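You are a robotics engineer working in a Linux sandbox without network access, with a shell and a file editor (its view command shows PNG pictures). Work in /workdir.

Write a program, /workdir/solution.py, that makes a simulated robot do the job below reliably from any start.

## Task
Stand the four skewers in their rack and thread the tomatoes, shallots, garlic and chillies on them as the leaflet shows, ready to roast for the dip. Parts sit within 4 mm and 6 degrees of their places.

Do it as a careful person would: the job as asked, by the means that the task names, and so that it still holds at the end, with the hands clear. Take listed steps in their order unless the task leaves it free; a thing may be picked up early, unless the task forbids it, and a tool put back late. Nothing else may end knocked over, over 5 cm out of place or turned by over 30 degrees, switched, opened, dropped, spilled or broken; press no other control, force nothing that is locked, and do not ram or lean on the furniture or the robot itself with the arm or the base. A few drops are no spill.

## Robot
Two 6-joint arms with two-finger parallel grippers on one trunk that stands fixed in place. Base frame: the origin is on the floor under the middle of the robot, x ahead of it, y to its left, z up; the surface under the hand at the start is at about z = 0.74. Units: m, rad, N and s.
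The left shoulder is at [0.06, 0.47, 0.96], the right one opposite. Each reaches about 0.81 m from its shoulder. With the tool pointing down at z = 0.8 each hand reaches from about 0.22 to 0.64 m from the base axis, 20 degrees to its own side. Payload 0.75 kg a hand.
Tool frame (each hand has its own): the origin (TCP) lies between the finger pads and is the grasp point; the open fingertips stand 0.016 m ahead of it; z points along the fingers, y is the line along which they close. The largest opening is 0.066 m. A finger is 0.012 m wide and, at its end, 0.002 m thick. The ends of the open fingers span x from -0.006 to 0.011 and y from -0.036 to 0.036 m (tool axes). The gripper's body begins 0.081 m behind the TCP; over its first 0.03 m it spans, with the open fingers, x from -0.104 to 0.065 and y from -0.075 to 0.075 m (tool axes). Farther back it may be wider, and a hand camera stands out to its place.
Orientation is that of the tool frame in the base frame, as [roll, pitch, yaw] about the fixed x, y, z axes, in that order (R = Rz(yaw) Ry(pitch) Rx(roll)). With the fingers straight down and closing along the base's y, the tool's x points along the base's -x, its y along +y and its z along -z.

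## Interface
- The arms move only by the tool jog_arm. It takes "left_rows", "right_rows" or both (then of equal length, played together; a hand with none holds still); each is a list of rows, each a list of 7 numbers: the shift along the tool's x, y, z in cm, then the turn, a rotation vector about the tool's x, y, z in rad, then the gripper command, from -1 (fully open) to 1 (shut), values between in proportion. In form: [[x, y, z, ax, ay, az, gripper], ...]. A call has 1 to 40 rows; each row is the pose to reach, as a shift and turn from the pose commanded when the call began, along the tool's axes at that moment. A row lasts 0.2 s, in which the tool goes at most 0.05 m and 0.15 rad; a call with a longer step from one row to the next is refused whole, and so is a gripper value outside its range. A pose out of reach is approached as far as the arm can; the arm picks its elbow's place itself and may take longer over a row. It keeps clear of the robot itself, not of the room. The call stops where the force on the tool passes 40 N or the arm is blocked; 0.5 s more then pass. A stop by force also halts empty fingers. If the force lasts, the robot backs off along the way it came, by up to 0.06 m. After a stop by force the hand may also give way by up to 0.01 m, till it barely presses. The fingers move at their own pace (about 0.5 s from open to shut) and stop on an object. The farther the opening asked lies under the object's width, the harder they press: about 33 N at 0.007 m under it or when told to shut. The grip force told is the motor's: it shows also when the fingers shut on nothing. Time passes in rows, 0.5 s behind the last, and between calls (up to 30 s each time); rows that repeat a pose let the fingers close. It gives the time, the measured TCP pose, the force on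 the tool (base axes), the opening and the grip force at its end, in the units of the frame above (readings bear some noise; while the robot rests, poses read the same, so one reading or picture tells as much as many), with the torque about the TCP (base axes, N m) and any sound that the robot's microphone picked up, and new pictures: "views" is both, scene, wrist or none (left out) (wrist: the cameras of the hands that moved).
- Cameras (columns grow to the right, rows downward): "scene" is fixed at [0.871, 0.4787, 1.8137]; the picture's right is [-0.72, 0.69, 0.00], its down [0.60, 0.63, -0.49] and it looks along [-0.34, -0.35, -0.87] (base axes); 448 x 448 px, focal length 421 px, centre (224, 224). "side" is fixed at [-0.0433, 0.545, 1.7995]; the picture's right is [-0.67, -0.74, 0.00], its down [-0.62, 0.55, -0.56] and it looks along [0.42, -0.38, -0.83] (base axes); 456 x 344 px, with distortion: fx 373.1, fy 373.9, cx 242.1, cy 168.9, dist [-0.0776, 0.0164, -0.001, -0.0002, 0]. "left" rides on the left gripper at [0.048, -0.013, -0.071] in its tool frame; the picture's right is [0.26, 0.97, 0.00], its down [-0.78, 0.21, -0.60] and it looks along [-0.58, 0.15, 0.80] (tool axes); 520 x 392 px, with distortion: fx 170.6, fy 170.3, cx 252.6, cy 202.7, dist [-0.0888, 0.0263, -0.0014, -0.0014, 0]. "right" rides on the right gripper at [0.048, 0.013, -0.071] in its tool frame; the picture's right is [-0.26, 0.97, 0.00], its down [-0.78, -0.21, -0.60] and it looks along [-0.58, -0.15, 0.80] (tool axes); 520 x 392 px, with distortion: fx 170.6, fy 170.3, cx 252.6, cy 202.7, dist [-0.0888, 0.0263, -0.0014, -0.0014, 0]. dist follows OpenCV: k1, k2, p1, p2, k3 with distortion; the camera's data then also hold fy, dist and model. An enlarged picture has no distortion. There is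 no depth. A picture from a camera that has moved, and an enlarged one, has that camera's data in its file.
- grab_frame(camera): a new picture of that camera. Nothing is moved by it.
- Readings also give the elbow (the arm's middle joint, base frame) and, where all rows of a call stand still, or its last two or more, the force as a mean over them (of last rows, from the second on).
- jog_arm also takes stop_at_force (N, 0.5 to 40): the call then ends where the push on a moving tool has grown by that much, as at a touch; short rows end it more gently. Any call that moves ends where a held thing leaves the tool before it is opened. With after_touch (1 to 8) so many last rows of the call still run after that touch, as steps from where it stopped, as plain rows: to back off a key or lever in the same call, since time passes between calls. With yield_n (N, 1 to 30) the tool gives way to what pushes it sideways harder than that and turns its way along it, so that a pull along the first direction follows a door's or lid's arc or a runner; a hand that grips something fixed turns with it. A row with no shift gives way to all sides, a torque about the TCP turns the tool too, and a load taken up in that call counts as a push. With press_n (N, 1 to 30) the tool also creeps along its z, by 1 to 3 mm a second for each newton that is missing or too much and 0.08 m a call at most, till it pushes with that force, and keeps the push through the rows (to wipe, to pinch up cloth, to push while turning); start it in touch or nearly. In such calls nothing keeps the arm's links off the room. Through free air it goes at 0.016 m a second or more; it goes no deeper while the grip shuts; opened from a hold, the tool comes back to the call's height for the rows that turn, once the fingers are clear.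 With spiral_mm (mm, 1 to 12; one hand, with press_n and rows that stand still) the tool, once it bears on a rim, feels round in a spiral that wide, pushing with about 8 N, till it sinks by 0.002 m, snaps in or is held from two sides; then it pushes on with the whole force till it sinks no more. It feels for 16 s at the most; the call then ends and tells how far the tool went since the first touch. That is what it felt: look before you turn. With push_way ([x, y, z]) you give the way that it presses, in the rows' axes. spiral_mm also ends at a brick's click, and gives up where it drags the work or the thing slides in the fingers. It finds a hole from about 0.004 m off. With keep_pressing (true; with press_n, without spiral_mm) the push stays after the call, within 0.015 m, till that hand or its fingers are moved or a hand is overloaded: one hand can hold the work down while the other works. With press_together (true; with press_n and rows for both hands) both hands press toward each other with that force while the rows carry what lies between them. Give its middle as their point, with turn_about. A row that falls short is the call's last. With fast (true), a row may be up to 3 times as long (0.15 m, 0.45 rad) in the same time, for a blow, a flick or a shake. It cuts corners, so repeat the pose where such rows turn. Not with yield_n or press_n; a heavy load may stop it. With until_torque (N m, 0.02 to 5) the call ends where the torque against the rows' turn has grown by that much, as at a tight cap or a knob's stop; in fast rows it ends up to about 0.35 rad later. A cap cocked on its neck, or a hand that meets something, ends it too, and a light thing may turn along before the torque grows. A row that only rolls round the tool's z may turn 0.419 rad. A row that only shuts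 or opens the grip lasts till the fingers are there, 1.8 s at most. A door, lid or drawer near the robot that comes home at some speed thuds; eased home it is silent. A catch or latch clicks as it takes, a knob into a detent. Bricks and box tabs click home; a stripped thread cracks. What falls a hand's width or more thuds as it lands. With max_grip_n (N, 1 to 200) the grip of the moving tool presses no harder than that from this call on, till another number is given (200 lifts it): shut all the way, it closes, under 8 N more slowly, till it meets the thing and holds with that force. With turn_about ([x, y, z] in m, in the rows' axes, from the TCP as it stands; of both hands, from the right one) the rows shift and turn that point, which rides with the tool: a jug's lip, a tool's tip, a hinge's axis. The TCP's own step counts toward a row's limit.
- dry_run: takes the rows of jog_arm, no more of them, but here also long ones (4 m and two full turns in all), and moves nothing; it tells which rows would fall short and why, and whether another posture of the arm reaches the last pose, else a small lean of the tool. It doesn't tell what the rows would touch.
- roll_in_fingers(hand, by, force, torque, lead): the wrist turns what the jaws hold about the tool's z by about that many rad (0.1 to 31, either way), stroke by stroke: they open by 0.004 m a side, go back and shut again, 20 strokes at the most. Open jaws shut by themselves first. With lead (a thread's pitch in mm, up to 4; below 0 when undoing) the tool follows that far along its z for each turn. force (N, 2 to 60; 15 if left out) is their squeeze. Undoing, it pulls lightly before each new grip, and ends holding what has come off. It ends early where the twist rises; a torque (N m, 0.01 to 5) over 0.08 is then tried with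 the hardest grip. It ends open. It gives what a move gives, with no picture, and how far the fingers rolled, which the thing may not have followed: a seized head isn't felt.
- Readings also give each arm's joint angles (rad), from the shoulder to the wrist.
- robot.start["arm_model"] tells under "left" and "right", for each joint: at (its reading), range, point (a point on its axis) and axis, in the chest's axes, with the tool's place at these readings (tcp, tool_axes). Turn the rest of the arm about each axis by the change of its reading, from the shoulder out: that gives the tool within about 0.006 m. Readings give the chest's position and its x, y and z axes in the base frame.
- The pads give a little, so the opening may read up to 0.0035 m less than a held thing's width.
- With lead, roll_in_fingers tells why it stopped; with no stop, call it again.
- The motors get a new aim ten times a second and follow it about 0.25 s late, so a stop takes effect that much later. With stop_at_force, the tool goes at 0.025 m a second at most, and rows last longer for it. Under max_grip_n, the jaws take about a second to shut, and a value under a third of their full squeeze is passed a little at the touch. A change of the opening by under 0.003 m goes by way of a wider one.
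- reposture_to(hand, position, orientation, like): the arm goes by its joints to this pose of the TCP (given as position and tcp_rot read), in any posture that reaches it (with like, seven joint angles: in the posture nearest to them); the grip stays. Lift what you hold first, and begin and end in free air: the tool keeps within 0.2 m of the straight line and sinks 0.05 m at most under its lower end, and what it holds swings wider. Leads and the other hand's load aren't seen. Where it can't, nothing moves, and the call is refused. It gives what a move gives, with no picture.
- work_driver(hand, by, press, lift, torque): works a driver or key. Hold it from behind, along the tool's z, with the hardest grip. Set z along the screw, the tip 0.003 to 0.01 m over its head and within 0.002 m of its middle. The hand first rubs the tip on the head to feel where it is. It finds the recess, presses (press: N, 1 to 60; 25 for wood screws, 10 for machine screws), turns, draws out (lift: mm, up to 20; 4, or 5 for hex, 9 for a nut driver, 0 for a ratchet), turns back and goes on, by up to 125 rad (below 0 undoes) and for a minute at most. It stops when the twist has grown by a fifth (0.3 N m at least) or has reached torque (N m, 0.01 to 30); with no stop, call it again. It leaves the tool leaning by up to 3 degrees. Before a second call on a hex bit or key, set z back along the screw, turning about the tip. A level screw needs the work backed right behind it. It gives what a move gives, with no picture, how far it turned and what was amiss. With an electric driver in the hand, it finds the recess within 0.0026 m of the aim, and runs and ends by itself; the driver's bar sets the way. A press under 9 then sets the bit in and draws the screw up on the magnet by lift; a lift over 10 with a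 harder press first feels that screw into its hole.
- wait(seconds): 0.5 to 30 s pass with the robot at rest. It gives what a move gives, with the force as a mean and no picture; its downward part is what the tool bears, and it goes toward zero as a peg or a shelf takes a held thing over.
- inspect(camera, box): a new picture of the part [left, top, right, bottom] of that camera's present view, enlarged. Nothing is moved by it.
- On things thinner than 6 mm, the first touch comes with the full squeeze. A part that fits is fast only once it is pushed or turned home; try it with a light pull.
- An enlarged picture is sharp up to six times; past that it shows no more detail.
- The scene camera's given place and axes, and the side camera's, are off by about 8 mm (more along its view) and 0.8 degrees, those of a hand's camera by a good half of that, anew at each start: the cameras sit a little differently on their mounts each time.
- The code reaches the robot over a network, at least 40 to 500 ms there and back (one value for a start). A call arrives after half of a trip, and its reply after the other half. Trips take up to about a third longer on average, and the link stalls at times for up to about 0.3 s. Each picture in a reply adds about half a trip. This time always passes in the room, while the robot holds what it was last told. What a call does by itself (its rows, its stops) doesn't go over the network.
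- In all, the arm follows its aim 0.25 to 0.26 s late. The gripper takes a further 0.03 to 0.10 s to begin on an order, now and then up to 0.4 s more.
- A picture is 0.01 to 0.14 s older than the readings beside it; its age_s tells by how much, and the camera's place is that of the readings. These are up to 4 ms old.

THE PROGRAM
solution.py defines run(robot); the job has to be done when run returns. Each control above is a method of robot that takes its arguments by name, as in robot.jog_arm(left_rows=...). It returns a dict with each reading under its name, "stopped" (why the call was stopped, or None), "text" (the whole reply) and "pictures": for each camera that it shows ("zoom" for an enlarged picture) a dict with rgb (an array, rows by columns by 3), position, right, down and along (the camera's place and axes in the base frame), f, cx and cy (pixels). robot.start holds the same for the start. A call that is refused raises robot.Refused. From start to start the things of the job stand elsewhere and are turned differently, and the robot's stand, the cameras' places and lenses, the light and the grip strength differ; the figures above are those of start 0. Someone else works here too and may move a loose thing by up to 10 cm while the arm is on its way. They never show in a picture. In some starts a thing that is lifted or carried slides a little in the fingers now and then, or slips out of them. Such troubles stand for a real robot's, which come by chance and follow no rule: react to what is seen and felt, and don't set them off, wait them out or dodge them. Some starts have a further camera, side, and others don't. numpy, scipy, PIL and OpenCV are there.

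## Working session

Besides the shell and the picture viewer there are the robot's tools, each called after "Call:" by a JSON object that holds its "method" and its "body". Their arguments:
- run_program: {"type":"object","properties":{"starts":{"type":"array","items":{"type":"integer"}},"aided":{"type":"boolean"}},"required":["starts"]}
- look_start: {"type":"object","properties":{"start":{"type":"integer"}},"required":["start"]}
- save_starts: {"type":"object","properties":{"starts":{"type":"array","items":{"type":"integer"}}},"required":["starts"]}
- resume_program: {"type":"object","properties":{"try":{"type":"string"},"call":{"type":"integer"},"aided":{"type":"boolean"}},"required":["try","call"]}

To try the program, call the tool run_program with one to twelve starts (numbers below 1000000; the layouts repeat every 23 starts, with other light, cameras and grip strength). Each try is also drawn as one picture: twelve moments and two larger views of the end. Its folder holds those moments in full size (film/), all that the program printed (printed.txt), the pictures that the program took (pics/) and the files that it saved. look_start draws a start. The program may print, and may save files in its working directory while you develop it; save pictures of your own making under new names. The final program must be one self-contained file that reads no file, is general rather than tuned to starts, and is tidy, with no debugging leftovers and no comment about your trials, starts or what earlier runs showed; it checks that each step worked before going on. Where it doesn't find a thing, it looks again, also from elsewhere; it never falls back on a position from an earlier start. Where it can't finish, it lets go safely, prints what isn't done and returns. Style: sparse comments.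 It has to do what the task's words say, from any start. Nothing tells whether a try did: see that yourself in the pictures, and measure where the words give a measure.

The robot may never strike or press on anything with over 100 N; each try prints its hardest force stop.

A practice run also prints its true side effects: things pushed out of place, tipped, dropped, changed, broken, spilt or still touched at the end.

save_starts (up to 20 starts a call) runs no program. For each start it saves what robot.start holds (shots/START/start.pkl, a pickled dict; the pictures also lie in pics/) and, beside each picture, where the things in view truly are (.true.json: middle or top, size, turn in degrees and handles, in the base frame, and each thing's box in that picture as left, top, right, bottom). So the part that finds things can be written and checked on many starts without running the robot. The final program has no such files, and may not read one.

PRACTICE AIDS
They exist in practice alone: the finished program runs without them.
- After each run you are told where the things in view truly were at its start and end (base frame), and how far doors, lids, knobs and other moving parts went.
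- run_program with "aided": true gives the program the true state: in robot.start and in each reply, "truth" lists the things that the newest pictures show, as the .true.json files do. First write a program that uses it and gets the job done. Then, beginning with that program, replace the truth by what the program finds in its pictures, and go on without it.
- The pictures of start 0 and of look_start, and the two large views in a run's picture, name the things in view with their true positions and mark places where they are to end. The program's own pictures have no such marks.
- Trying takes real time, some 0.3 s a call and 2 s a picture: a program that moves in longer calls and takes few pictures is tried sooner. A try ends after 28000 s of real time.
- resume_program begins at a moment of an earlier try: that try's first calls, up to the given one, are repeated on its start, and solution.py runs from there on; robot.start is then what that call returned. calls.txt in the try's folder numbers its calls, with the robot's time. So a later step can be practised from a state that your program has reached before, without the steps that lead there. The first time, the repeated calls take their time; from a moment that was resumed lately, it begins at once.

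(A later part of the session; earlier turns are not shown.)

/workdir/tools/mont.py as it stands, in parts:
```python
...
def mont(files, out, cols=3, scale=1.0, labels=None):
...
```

View /workdir/tmp/a.png

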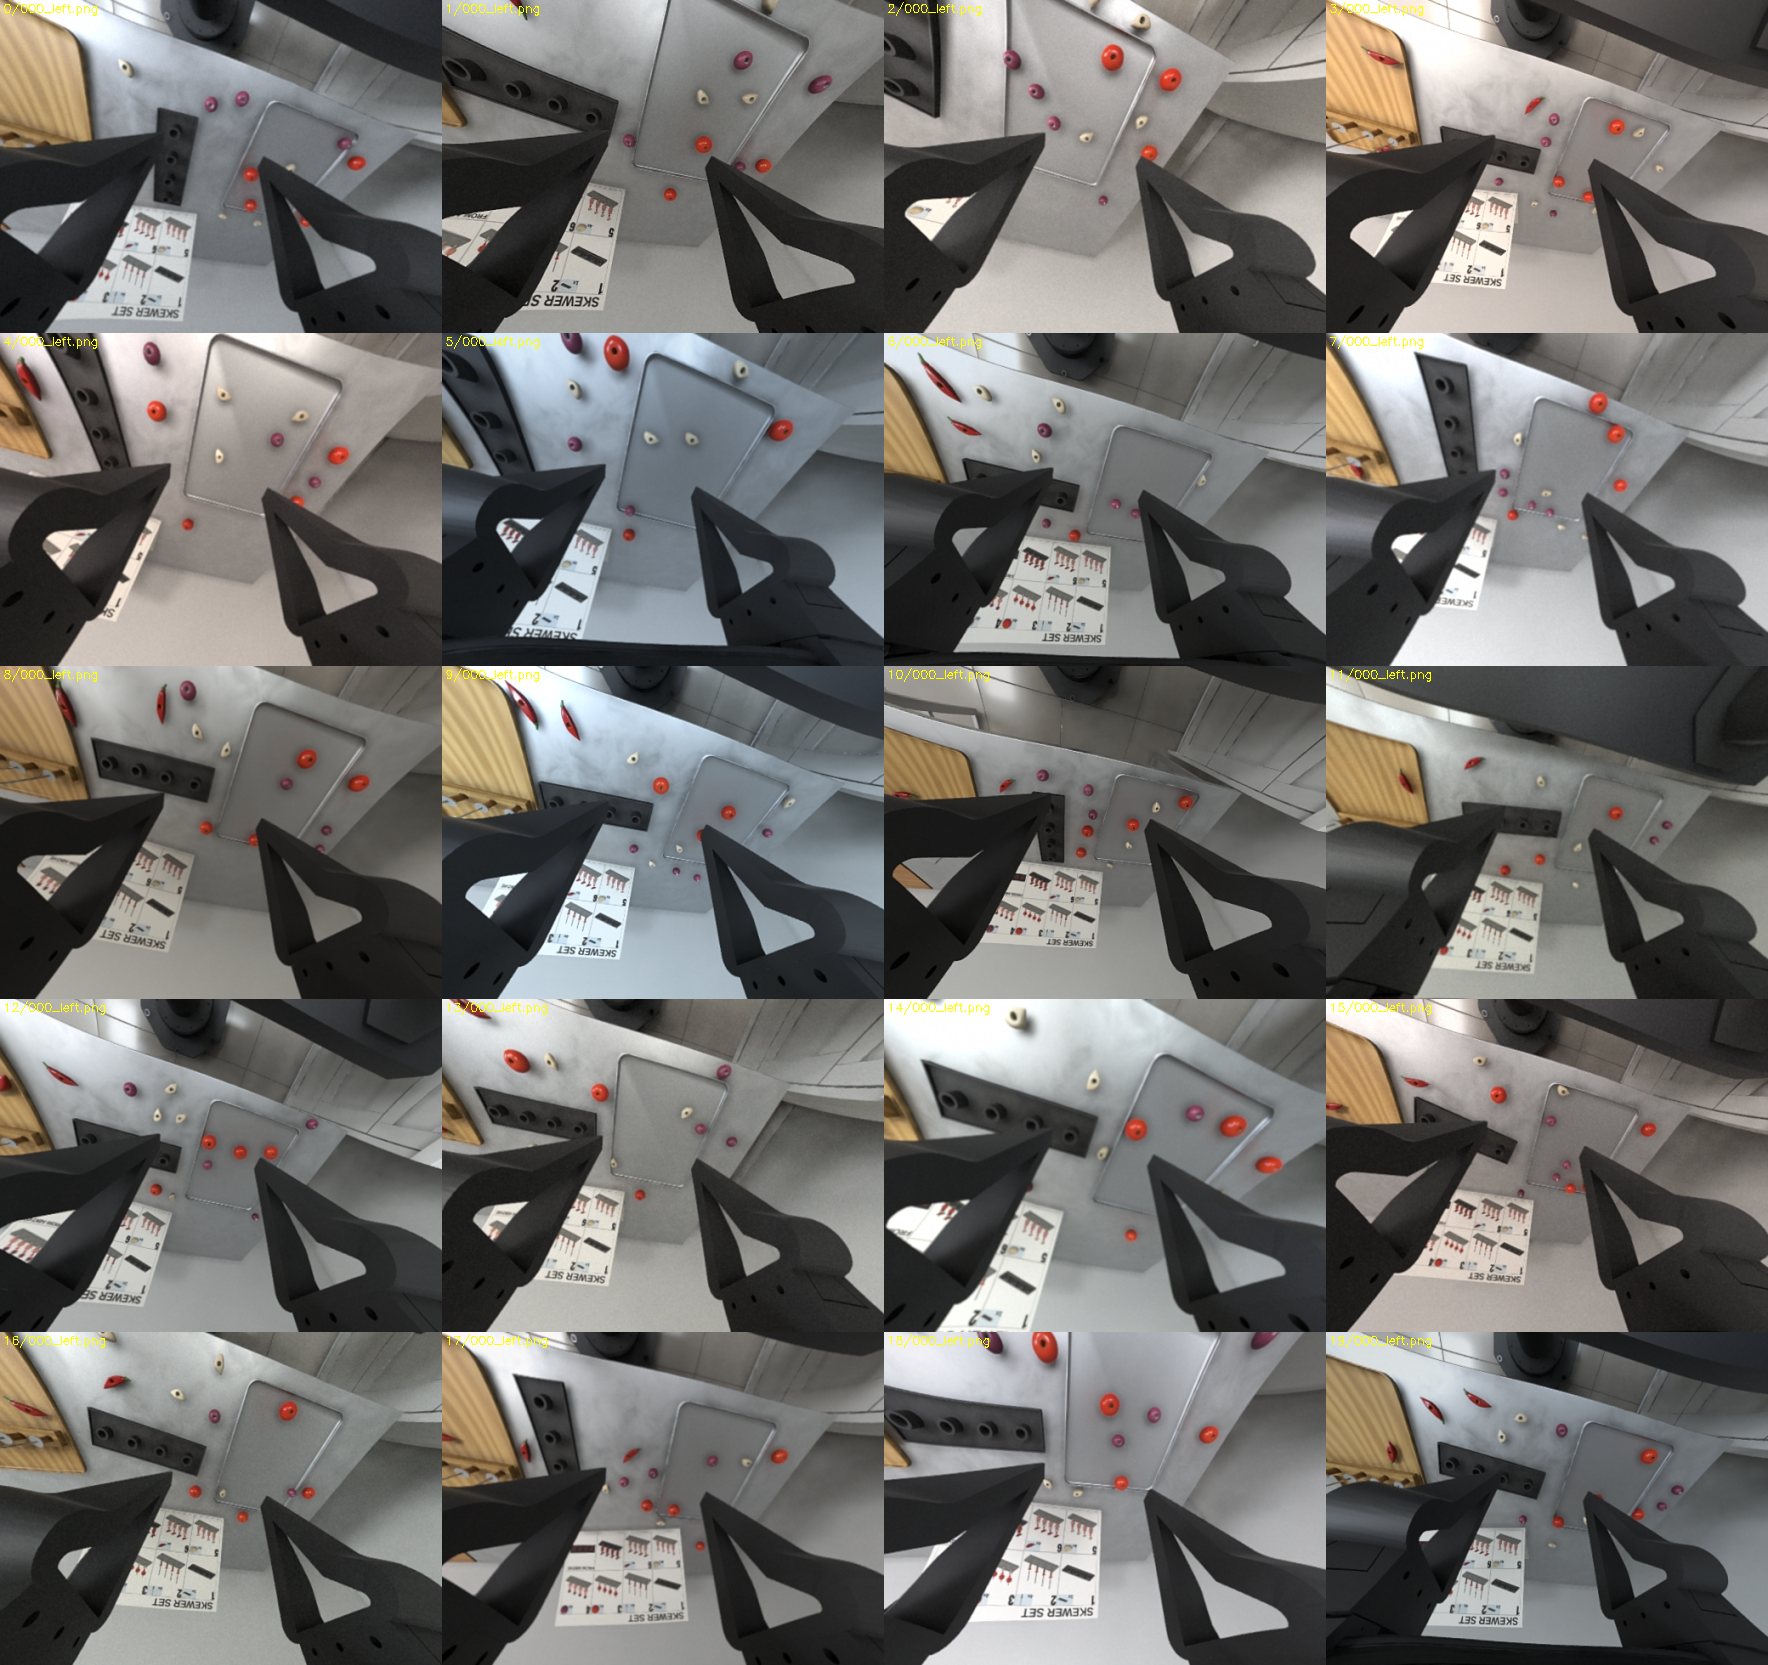

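```bash
cd /workdir; ls runs/011_start18/pics | grep png | tr '\n' ' '; ls -la runs/011_start18; sed -n 1,12p runs/011_start18/calls.txt
```

```text
000_left.png 000_right.png 000_scene.png 000_side.png 005_left.png 006_zoom.png 007_left.png 008_left.png 010_left.png 011_zoom.png 012_left.png 014_left.png 015_left.png 017_zoom.png 018_left.png 019_left.png 020_left.png 022_zoom.png 023_left.png 025_left.png 026_left.png 027_left.png 029_left.png 030_left.png 033_right.png 034_zoom.png 035_right.png 036_right.png 038_right.png 039_zoom.png 040_right.png 042_right.png 043_right.png 044_zoom.png 045_right.png 047_right.png 048_right.png 049_zoom.png 050_right.png 052_right.png 053_right.png 054_right.png 056_right.png 057_right.png 061_right.png 062_zoom.png 063_right.png 064_zoom.png 065_right.png 067_zoom.png 068_right.png 069_zoom.png 070_right.png 072_zoom.png 073_right.png 075_zoom.png 076_right.png 077_zoom.png 082_left.png 084_zoom.png 085_left.png 086_zoom.png 087_left.png 088_zoom.png 089_left.png 091_zoom.png 092_left.png 093_zoom.png 094_left.png 096_zoom.png 097_left.png 098_zoom.png 103_left.png 104_zoom.png 105_left.png 107_zoom.png 108_left.png 109_zoom.png 110_left.png 111_zoom.png 112_left.png 114_zoom.png 115_left.png 116_zoom.png 117_left.png 119_zoom.png 122_left.png 123_zoom.png 124_left.png 125_zoom.png 126_left.png 128_zoom.png 129_left.png 130_zoom.png 131_left.png 133_zoom.png 134_left.png 135_zoom.png 136_left.png 138_zoom.png 141_left.png 142_zoom.png 143_left.png 144_zoom.png 145_left.png 146_zoom.png 147_left.png 149_zoom.png 150_left.png 151_zoom.png 152_left.png 154_zoom.png 155_left.png 156_zoom.png total 2108
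drwxr-xr-x  4 agent agent    4096 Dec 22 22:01 .
drwxr-xr-x 22 agent agent    4096 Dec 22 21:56 ..
-rw-r--r--  1 agent agent    3982 Jan  1  1970 calls.txt
drwxr-xr-x  2 agent agent    4096 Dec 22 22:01 film
-rw-r--r--  1 agent agent 1154725 Jan  1  1970 film.png
drwxr-xr-x  2 agent agent   12288 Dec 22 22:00 pics
-rw-r--r--  1 agent agent     794 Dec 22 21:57 printed.txt
-rw-r--r--  1 agent agent  955062 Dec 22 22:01 rec.pkl
-rw-r--r--  1 agent agent    9176 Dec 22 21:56 solution.py
1 0.8 s reposture_to
2 1.7 s reposture_to
3 5.1 s jog_arm
4 6.8 s jog_arm
5 6.9 s inspect
6 8.8 s jog_arm
7 11.5 s jog_arm
8 13.6 s jog_arm
9 13.7 s inspect
10 17.6 s jog_arm
11 21.7 s jog_arm
12 24.6 s jog_arm
```

```bash
cd /workdir; cat > dev/load.py <<'E'
import pickle, cv2, numpy as np, glob, os
np.set_printoptions(precision=4, suppress=True, linewidth=200)
def load(d):
    calls, log = pickle.load(open(f'/workdir/runs/{d}/rec.pkl', 'rb'))
    nums = sorted({int(os.path.basename(f).split('_')[0]) for f in glob.glob(f'/workdir/runs/{d}/pics/*.png')})
    ks = [k for k, c in enumerate(calls) if isinstance(c[2], dict) and c[2].get('pictures')]
    if len(ks) != len(nums): print('picture count', len(ks), len(nums))
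    for k, n in zip(ks, nums):
        for cam, p in calls[k][2]['pictures'].items(): p['file'] = f'/workdir/runs/{d}/pics/{n:03d}_{cam}.png'
    return calls, log
def picture(calls, k, cam=None):
    ps = calls[k][2]['pictures']; cam = cam or list(ps)[0]
    p = dict(ps[cam]); p['rgb'] = cv2.imread(p['file'])[..., ::-1].copy(); return p
E
python3 - <<'E'
import sys; sys.path.insert(0,'dev'); sys.path.insert(0,'tools'); from load import *; from mont import mont
d='011_start18'; calls,log=load(d)
ims=[];labs=[]
for tag in ('chilli','shallot','garlic clove'):
    ks=[l[2] for l in log if l[1]==tag][:8]
    for k in ks: ims.append(picture(calls,k)['rgb'][...,::-1].copy()); labs.append(f'{tag} {k}')
mont(ims,'tmp/a.png',4,0.75,labs)
E
```

```text
(no output)
```

View /workdir/tmp/a.png

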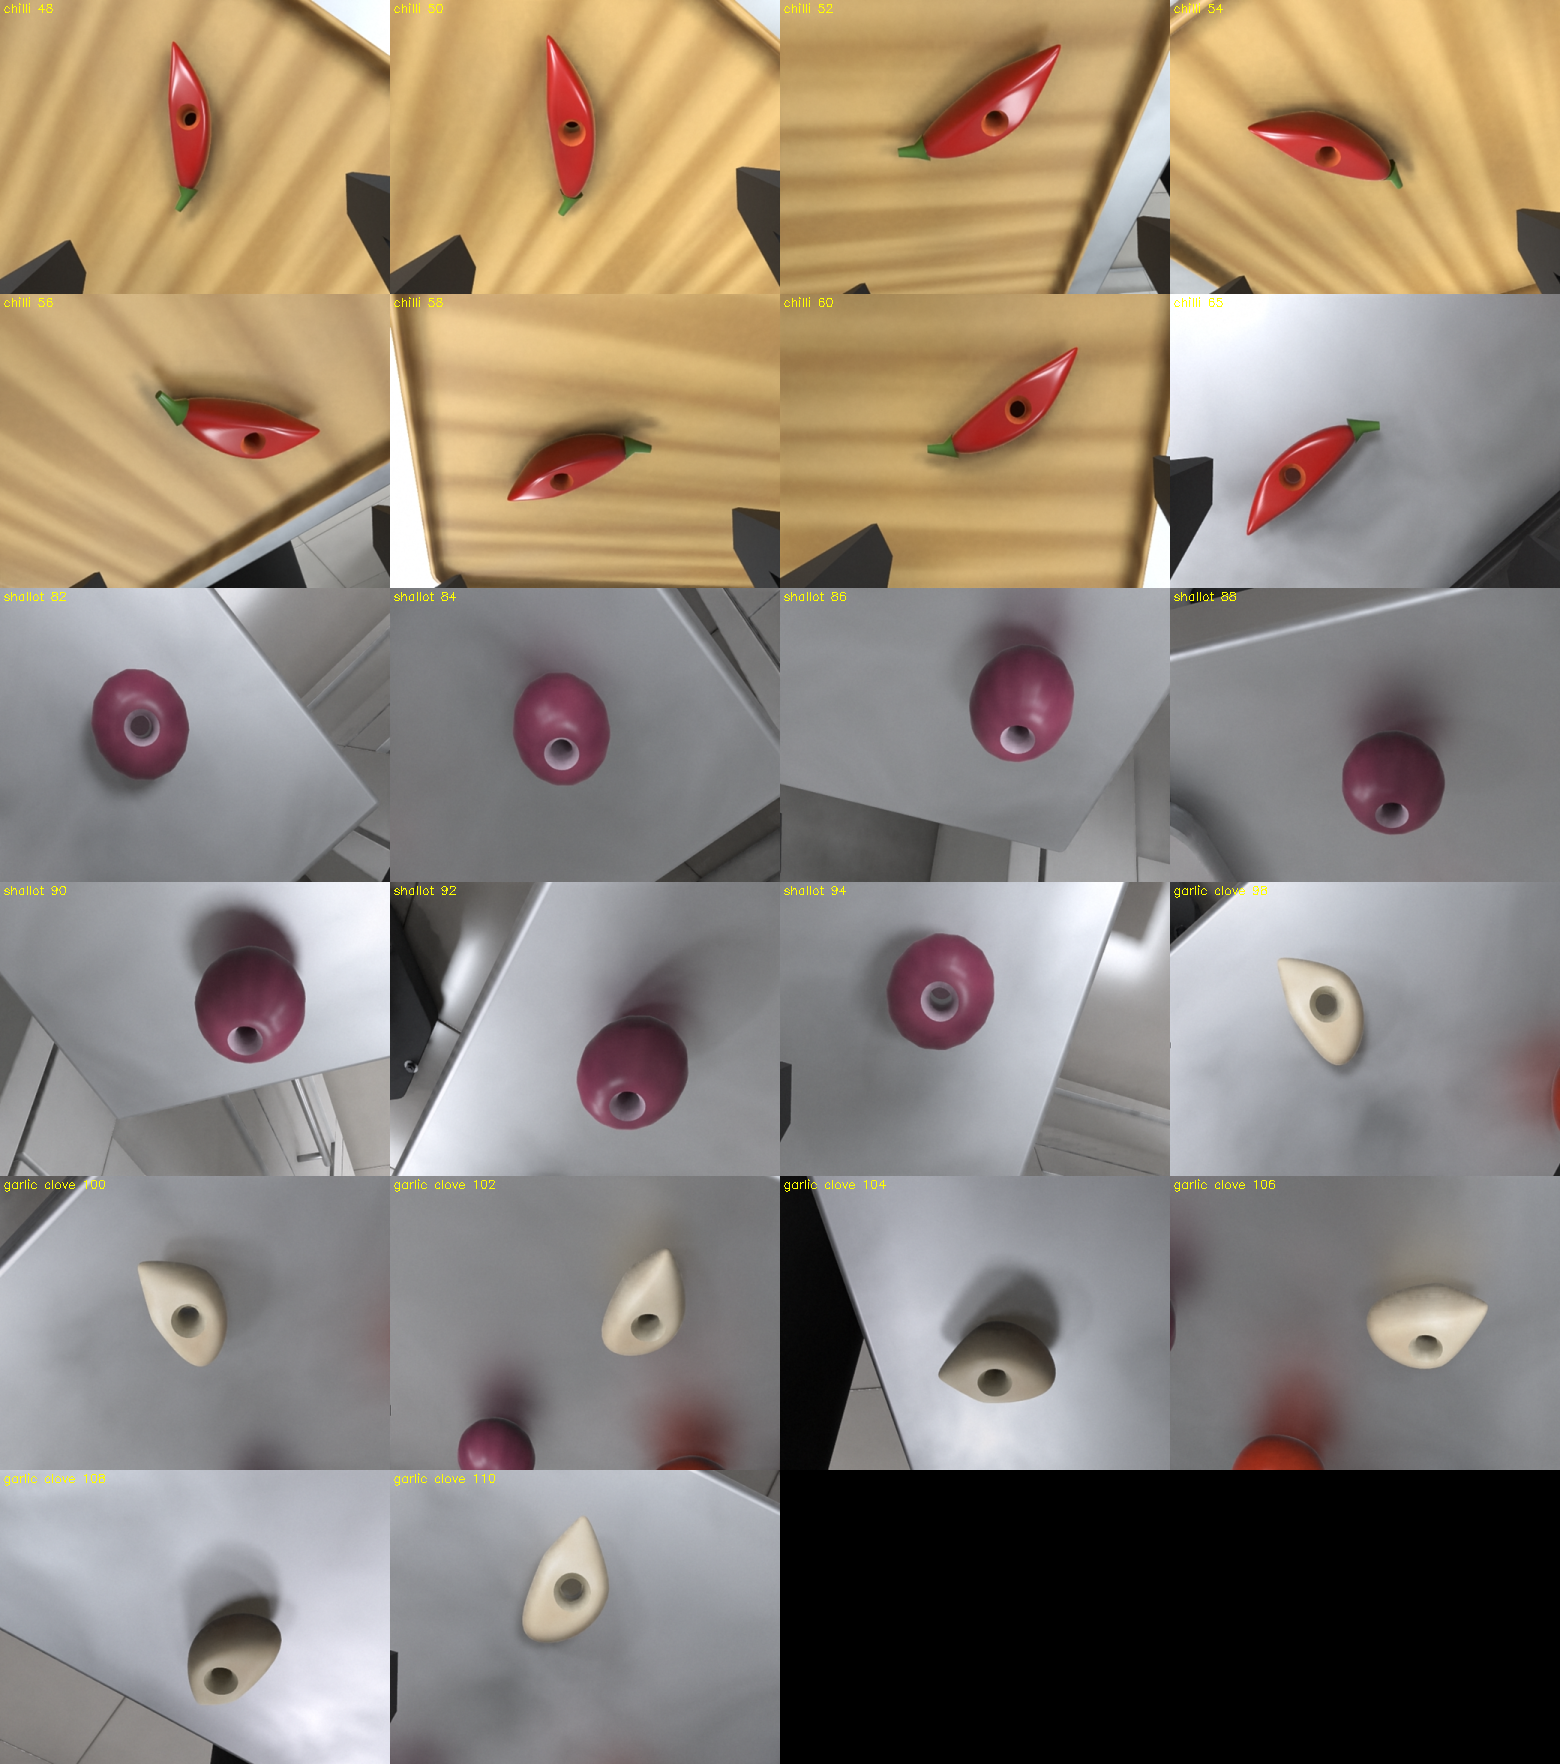

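```bash
cd /workdir; cat > tmp/col.py <<'E'
import sys; sys.path.insert(0,'dev'); sys.path.insert(0,'tools'); from load import *; from mont import mont
ims=[]
for s in (0,2,3,5,8,12,14,18):
    calls,log=load(f'011_start{s}')
    for side in ('left','right'):
        ps=[picture(calls,l[2]) for l in log if l[1]=='survey' and l[0]==side]
        st=np.array([p['rgb'] for p in ps]).astype(np.float32)
        L=np.log(st[:,:200]+10); a=L[...,0]-L[...,1]; b=L[...,1]-L[...,2]; m=(st[:,:200,:,1]>90)&(st[:,:200].max(-1)<245)&(np.abs(a)<0.2)&(np.abs(b)<0.2)
        a0,b0=np.median(a[m]),np.median(b[m]); 
        print(s,side,'wb %.3f %.3f'%(a0,b0),'perpic',np.round([np.median(b[k][m[k]]) for k in range(12)],2), 'lum',np.median(st[:,:200,:,1][m]))
        if side=='left' and s in (5,14,3) or side=='right' and s in (12,):
            p=ps[1 if side=='left' else 6]['rgb']; L=np.log(cv2.GaussianBlur(p.astype(np.float32),(0,0),0.8)+10); a=L[...,0]-L[...,1]-a0; b=L[...,1]-L[...,2]-b0
            g=lambda x:cv2.applyColorMap(np.clip(x,0,255).astype(np.uint8),cv2.COLORMAP_TURBO)
            ims+=[p[...,::-1].copy(),g(a*160+30),g(b*400+128)]
mont(ims,'tmp/a.png',3,1.0,['']*12)
E
python3 tmp/col.py
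```

```text
0 left wb -0.032 -0.032 perpic [-0.03 -0.03 -0.04 -0.04 -0.04 -0.03 -0.03 -0.03 -0.03 -0.03 -0.03 -0.03] lum 132.0
0 right wb -0.050 -0.032 perpic [-0.02 -0.03 -0.04 -0.04 -0.03 -0.03 -0.04 -0.03 -0.04 -0.03 -0.03 -0.04] lum 124.0
2 left wb 0.026 0.025 perpic [0.03 0.03 0.02 0.02 0.02 0.03 0.03 0.02 0.02 0.03 0.03 0.03] lum 149.0
2 right wb 0.027 0.008 perpic [ 0.01  0.01 -0.    0.01 -0.    0.    0.01  0.01  0.01  0.02  0.01  0.01] lum 117.0
3 left wb 0.044 0.029 perpic [0.03 0.03 0.03 0.03 0.03 0.03 0.02 0.03 0.03 0.04 0.03 0.03] lum 142.0
3 right wb 0.000 -0.011 perpic [-0.01 -0.01 -0.02 -0.01 -0.01 -0.01 -0.01 -0.01 -0.01 -0.01 -0.01 -0.01] lum 169.0
5 left wb -0.078 -0.067 perpic [-0.06 -0.07 -0.08 -0.08 -0.07 -0.06 -0.06 -0.07 -0.07 -0.06 -0.07 -0.07] lum 141.0
5 right wb -0.026 -0.022 perpic [ 0.   -0.02 -0.03 -0.02 -0.02 -0.01 -0.03 -0.02 -0.03 -0.02 -0.01 -0.03] lum 145.0
8 left wb 0.016 0.037 perpic [0.04 0.04 0.03 0.03 0.04 0.05 0.04 0.04 0.04 0.04 0.05 0.04] lum 125.0
8 right wb 0.032 0.037 perpic [0.05 0.04 0.03 0.03 0.04 0.04 0.04 0.04 0.04 0.05 0.04 0.03] lum 127.0
12 left wb -0.016 0.000 perpic [ 0.    0.   -0.01 -0.01  0.    0.01  0.01  0.    0.    0.01  0.    0.  ] lum 136.0
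12 right wb -0.040 0.000 perpic [ 0.02  0.   -0.01  0.    0.    0.01  0.    0.    0.    0.01  0.01  0.  ] lum 130.0
14 left wb -0.025 0.000 perpic [ 0.    0.   -0.01 -0.01  0.    0.    0.   -0.01  0.    0.    0.   -0.  ] lum 144.0
14 right wb -0.012 0.029 perpic [0.05 0.04 0.02 0.03 0.03 0.03 0.03 0.03 0.03 0.03 0.03 0.03] lum 160.0
18 left wb 0.000 -0.018 perpic [-0.02 -0.01 -0.02 -0.02 -0.02 -0.02 -0.01 -0.01 -0.01 -0.02 -0.02 -0.02] lum 143.0
18 right wb -0.024 -0.011 perpic [ 0.01 -0.01 -0.01 -0.02  0.    0.   -0.01 -0.01 -0.01 -0.01  0.   -0.01] lum 165.0
```

View /workdir/tmp/a.png

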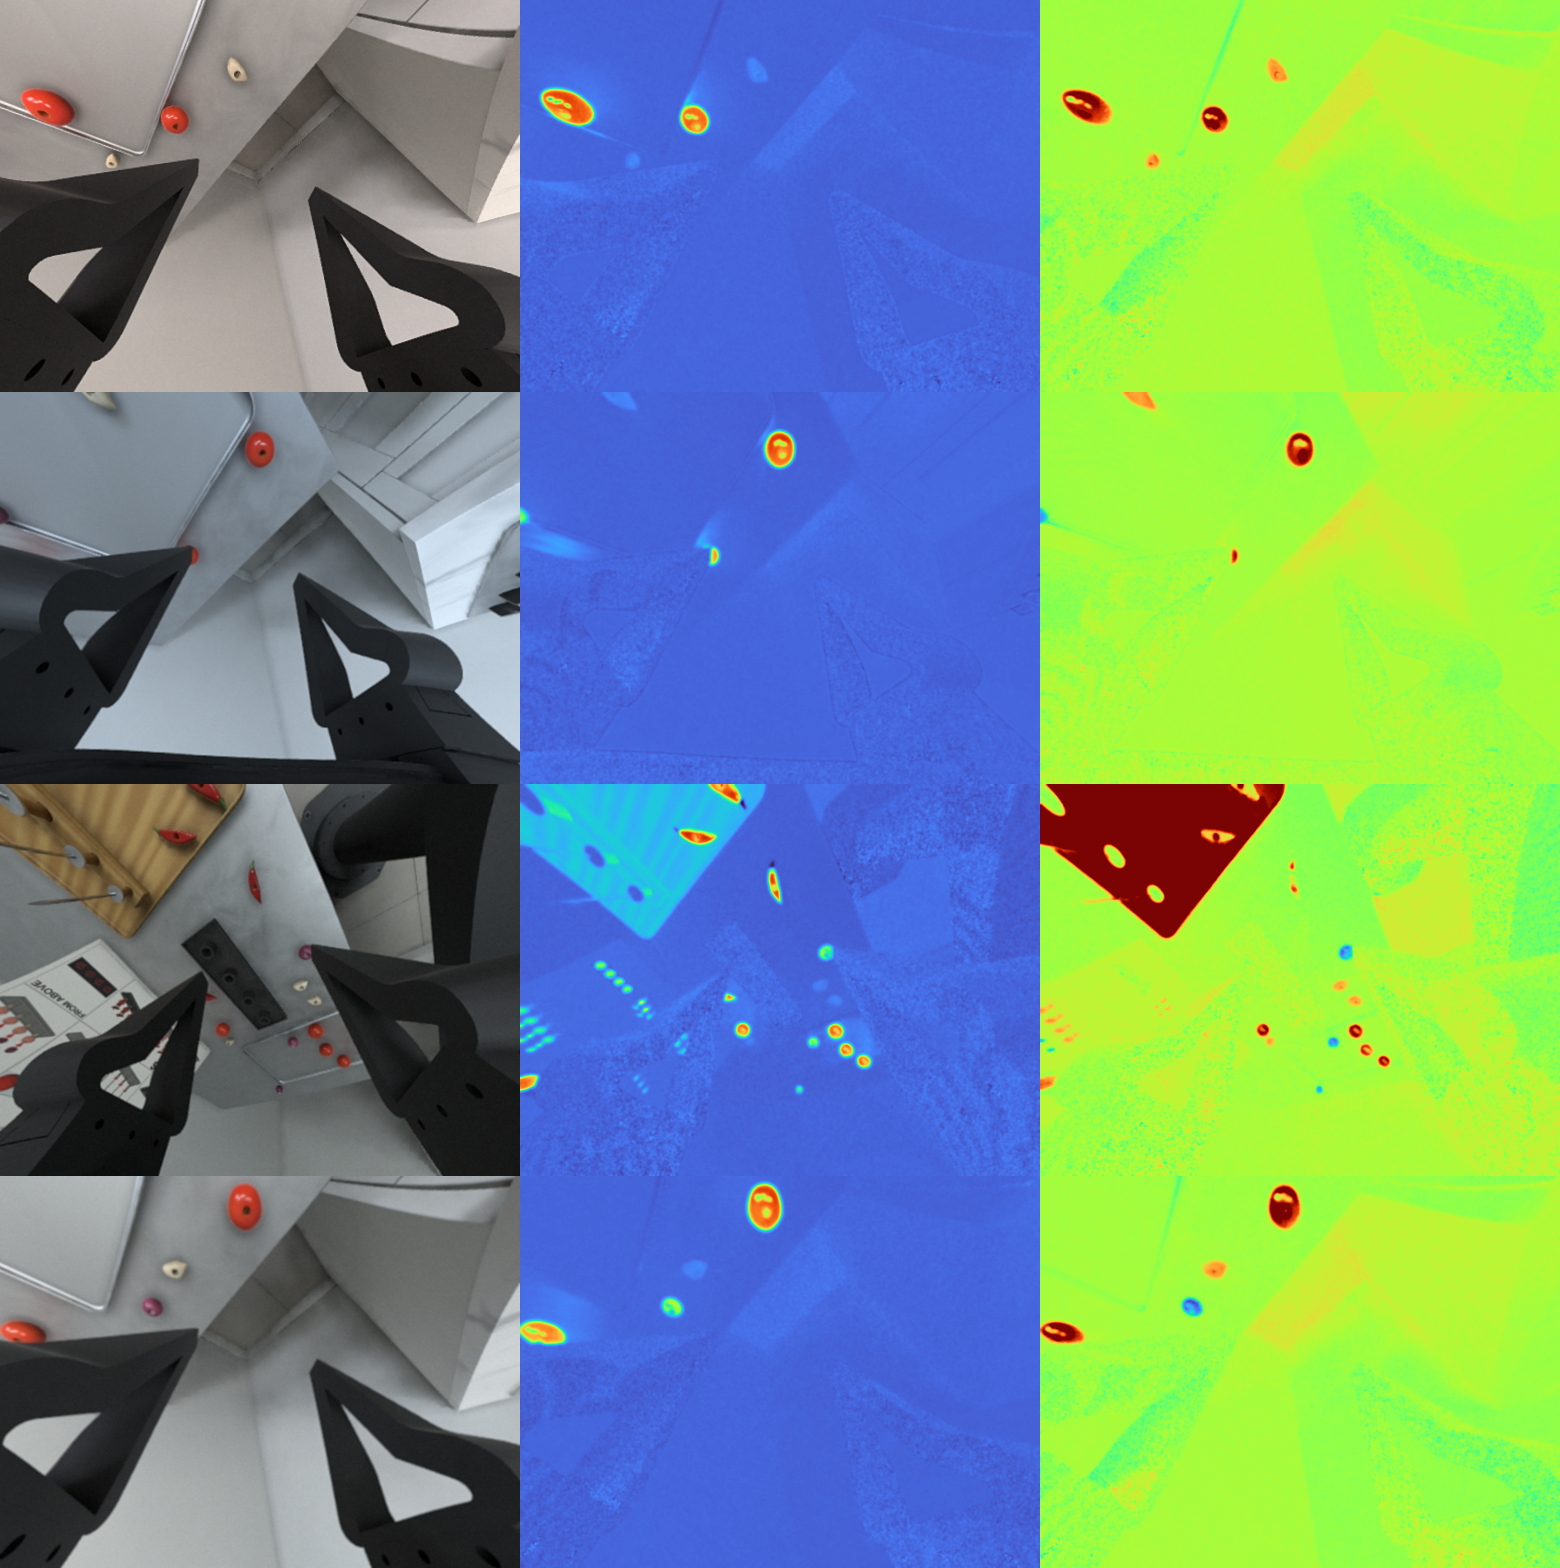

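```bash
cd /workdir; python3 - <<'E'
import sys; sys.path.insert(0,'dev'); sys.path.insert(0,'tools'); from load import *; from mont import mont
ims=[]
for s in (5,14,8):
    calls,log=load(f'011_start{s}')
    for side in ('left','right'):
        ps=[picture(calls,l[2]) for l in log if l[1]=='fing' and l[0]==side]
        ims.append(np.max([p['rgb'] for p in ps],0)[...,::-1].copy())
calls,log=load(f'011_start18')
for l in log:
    if l[1]=='grip' and l[0]=='left' and len(ims)<9: ims.append((255*(picture(calls,l[2])['rgb'][...,::-1]/255)**0.55).astype(np.uint8)); print(calls[l[2]][2]['left_grip_width'],calls[l[2]][1]['left_rows'][0][-1])
mont(ims,'tmp/a.png',3,1.0,['']*12)
E
```

```text
0.043 -0.3
0.02 0.4
0.0 1.0
```

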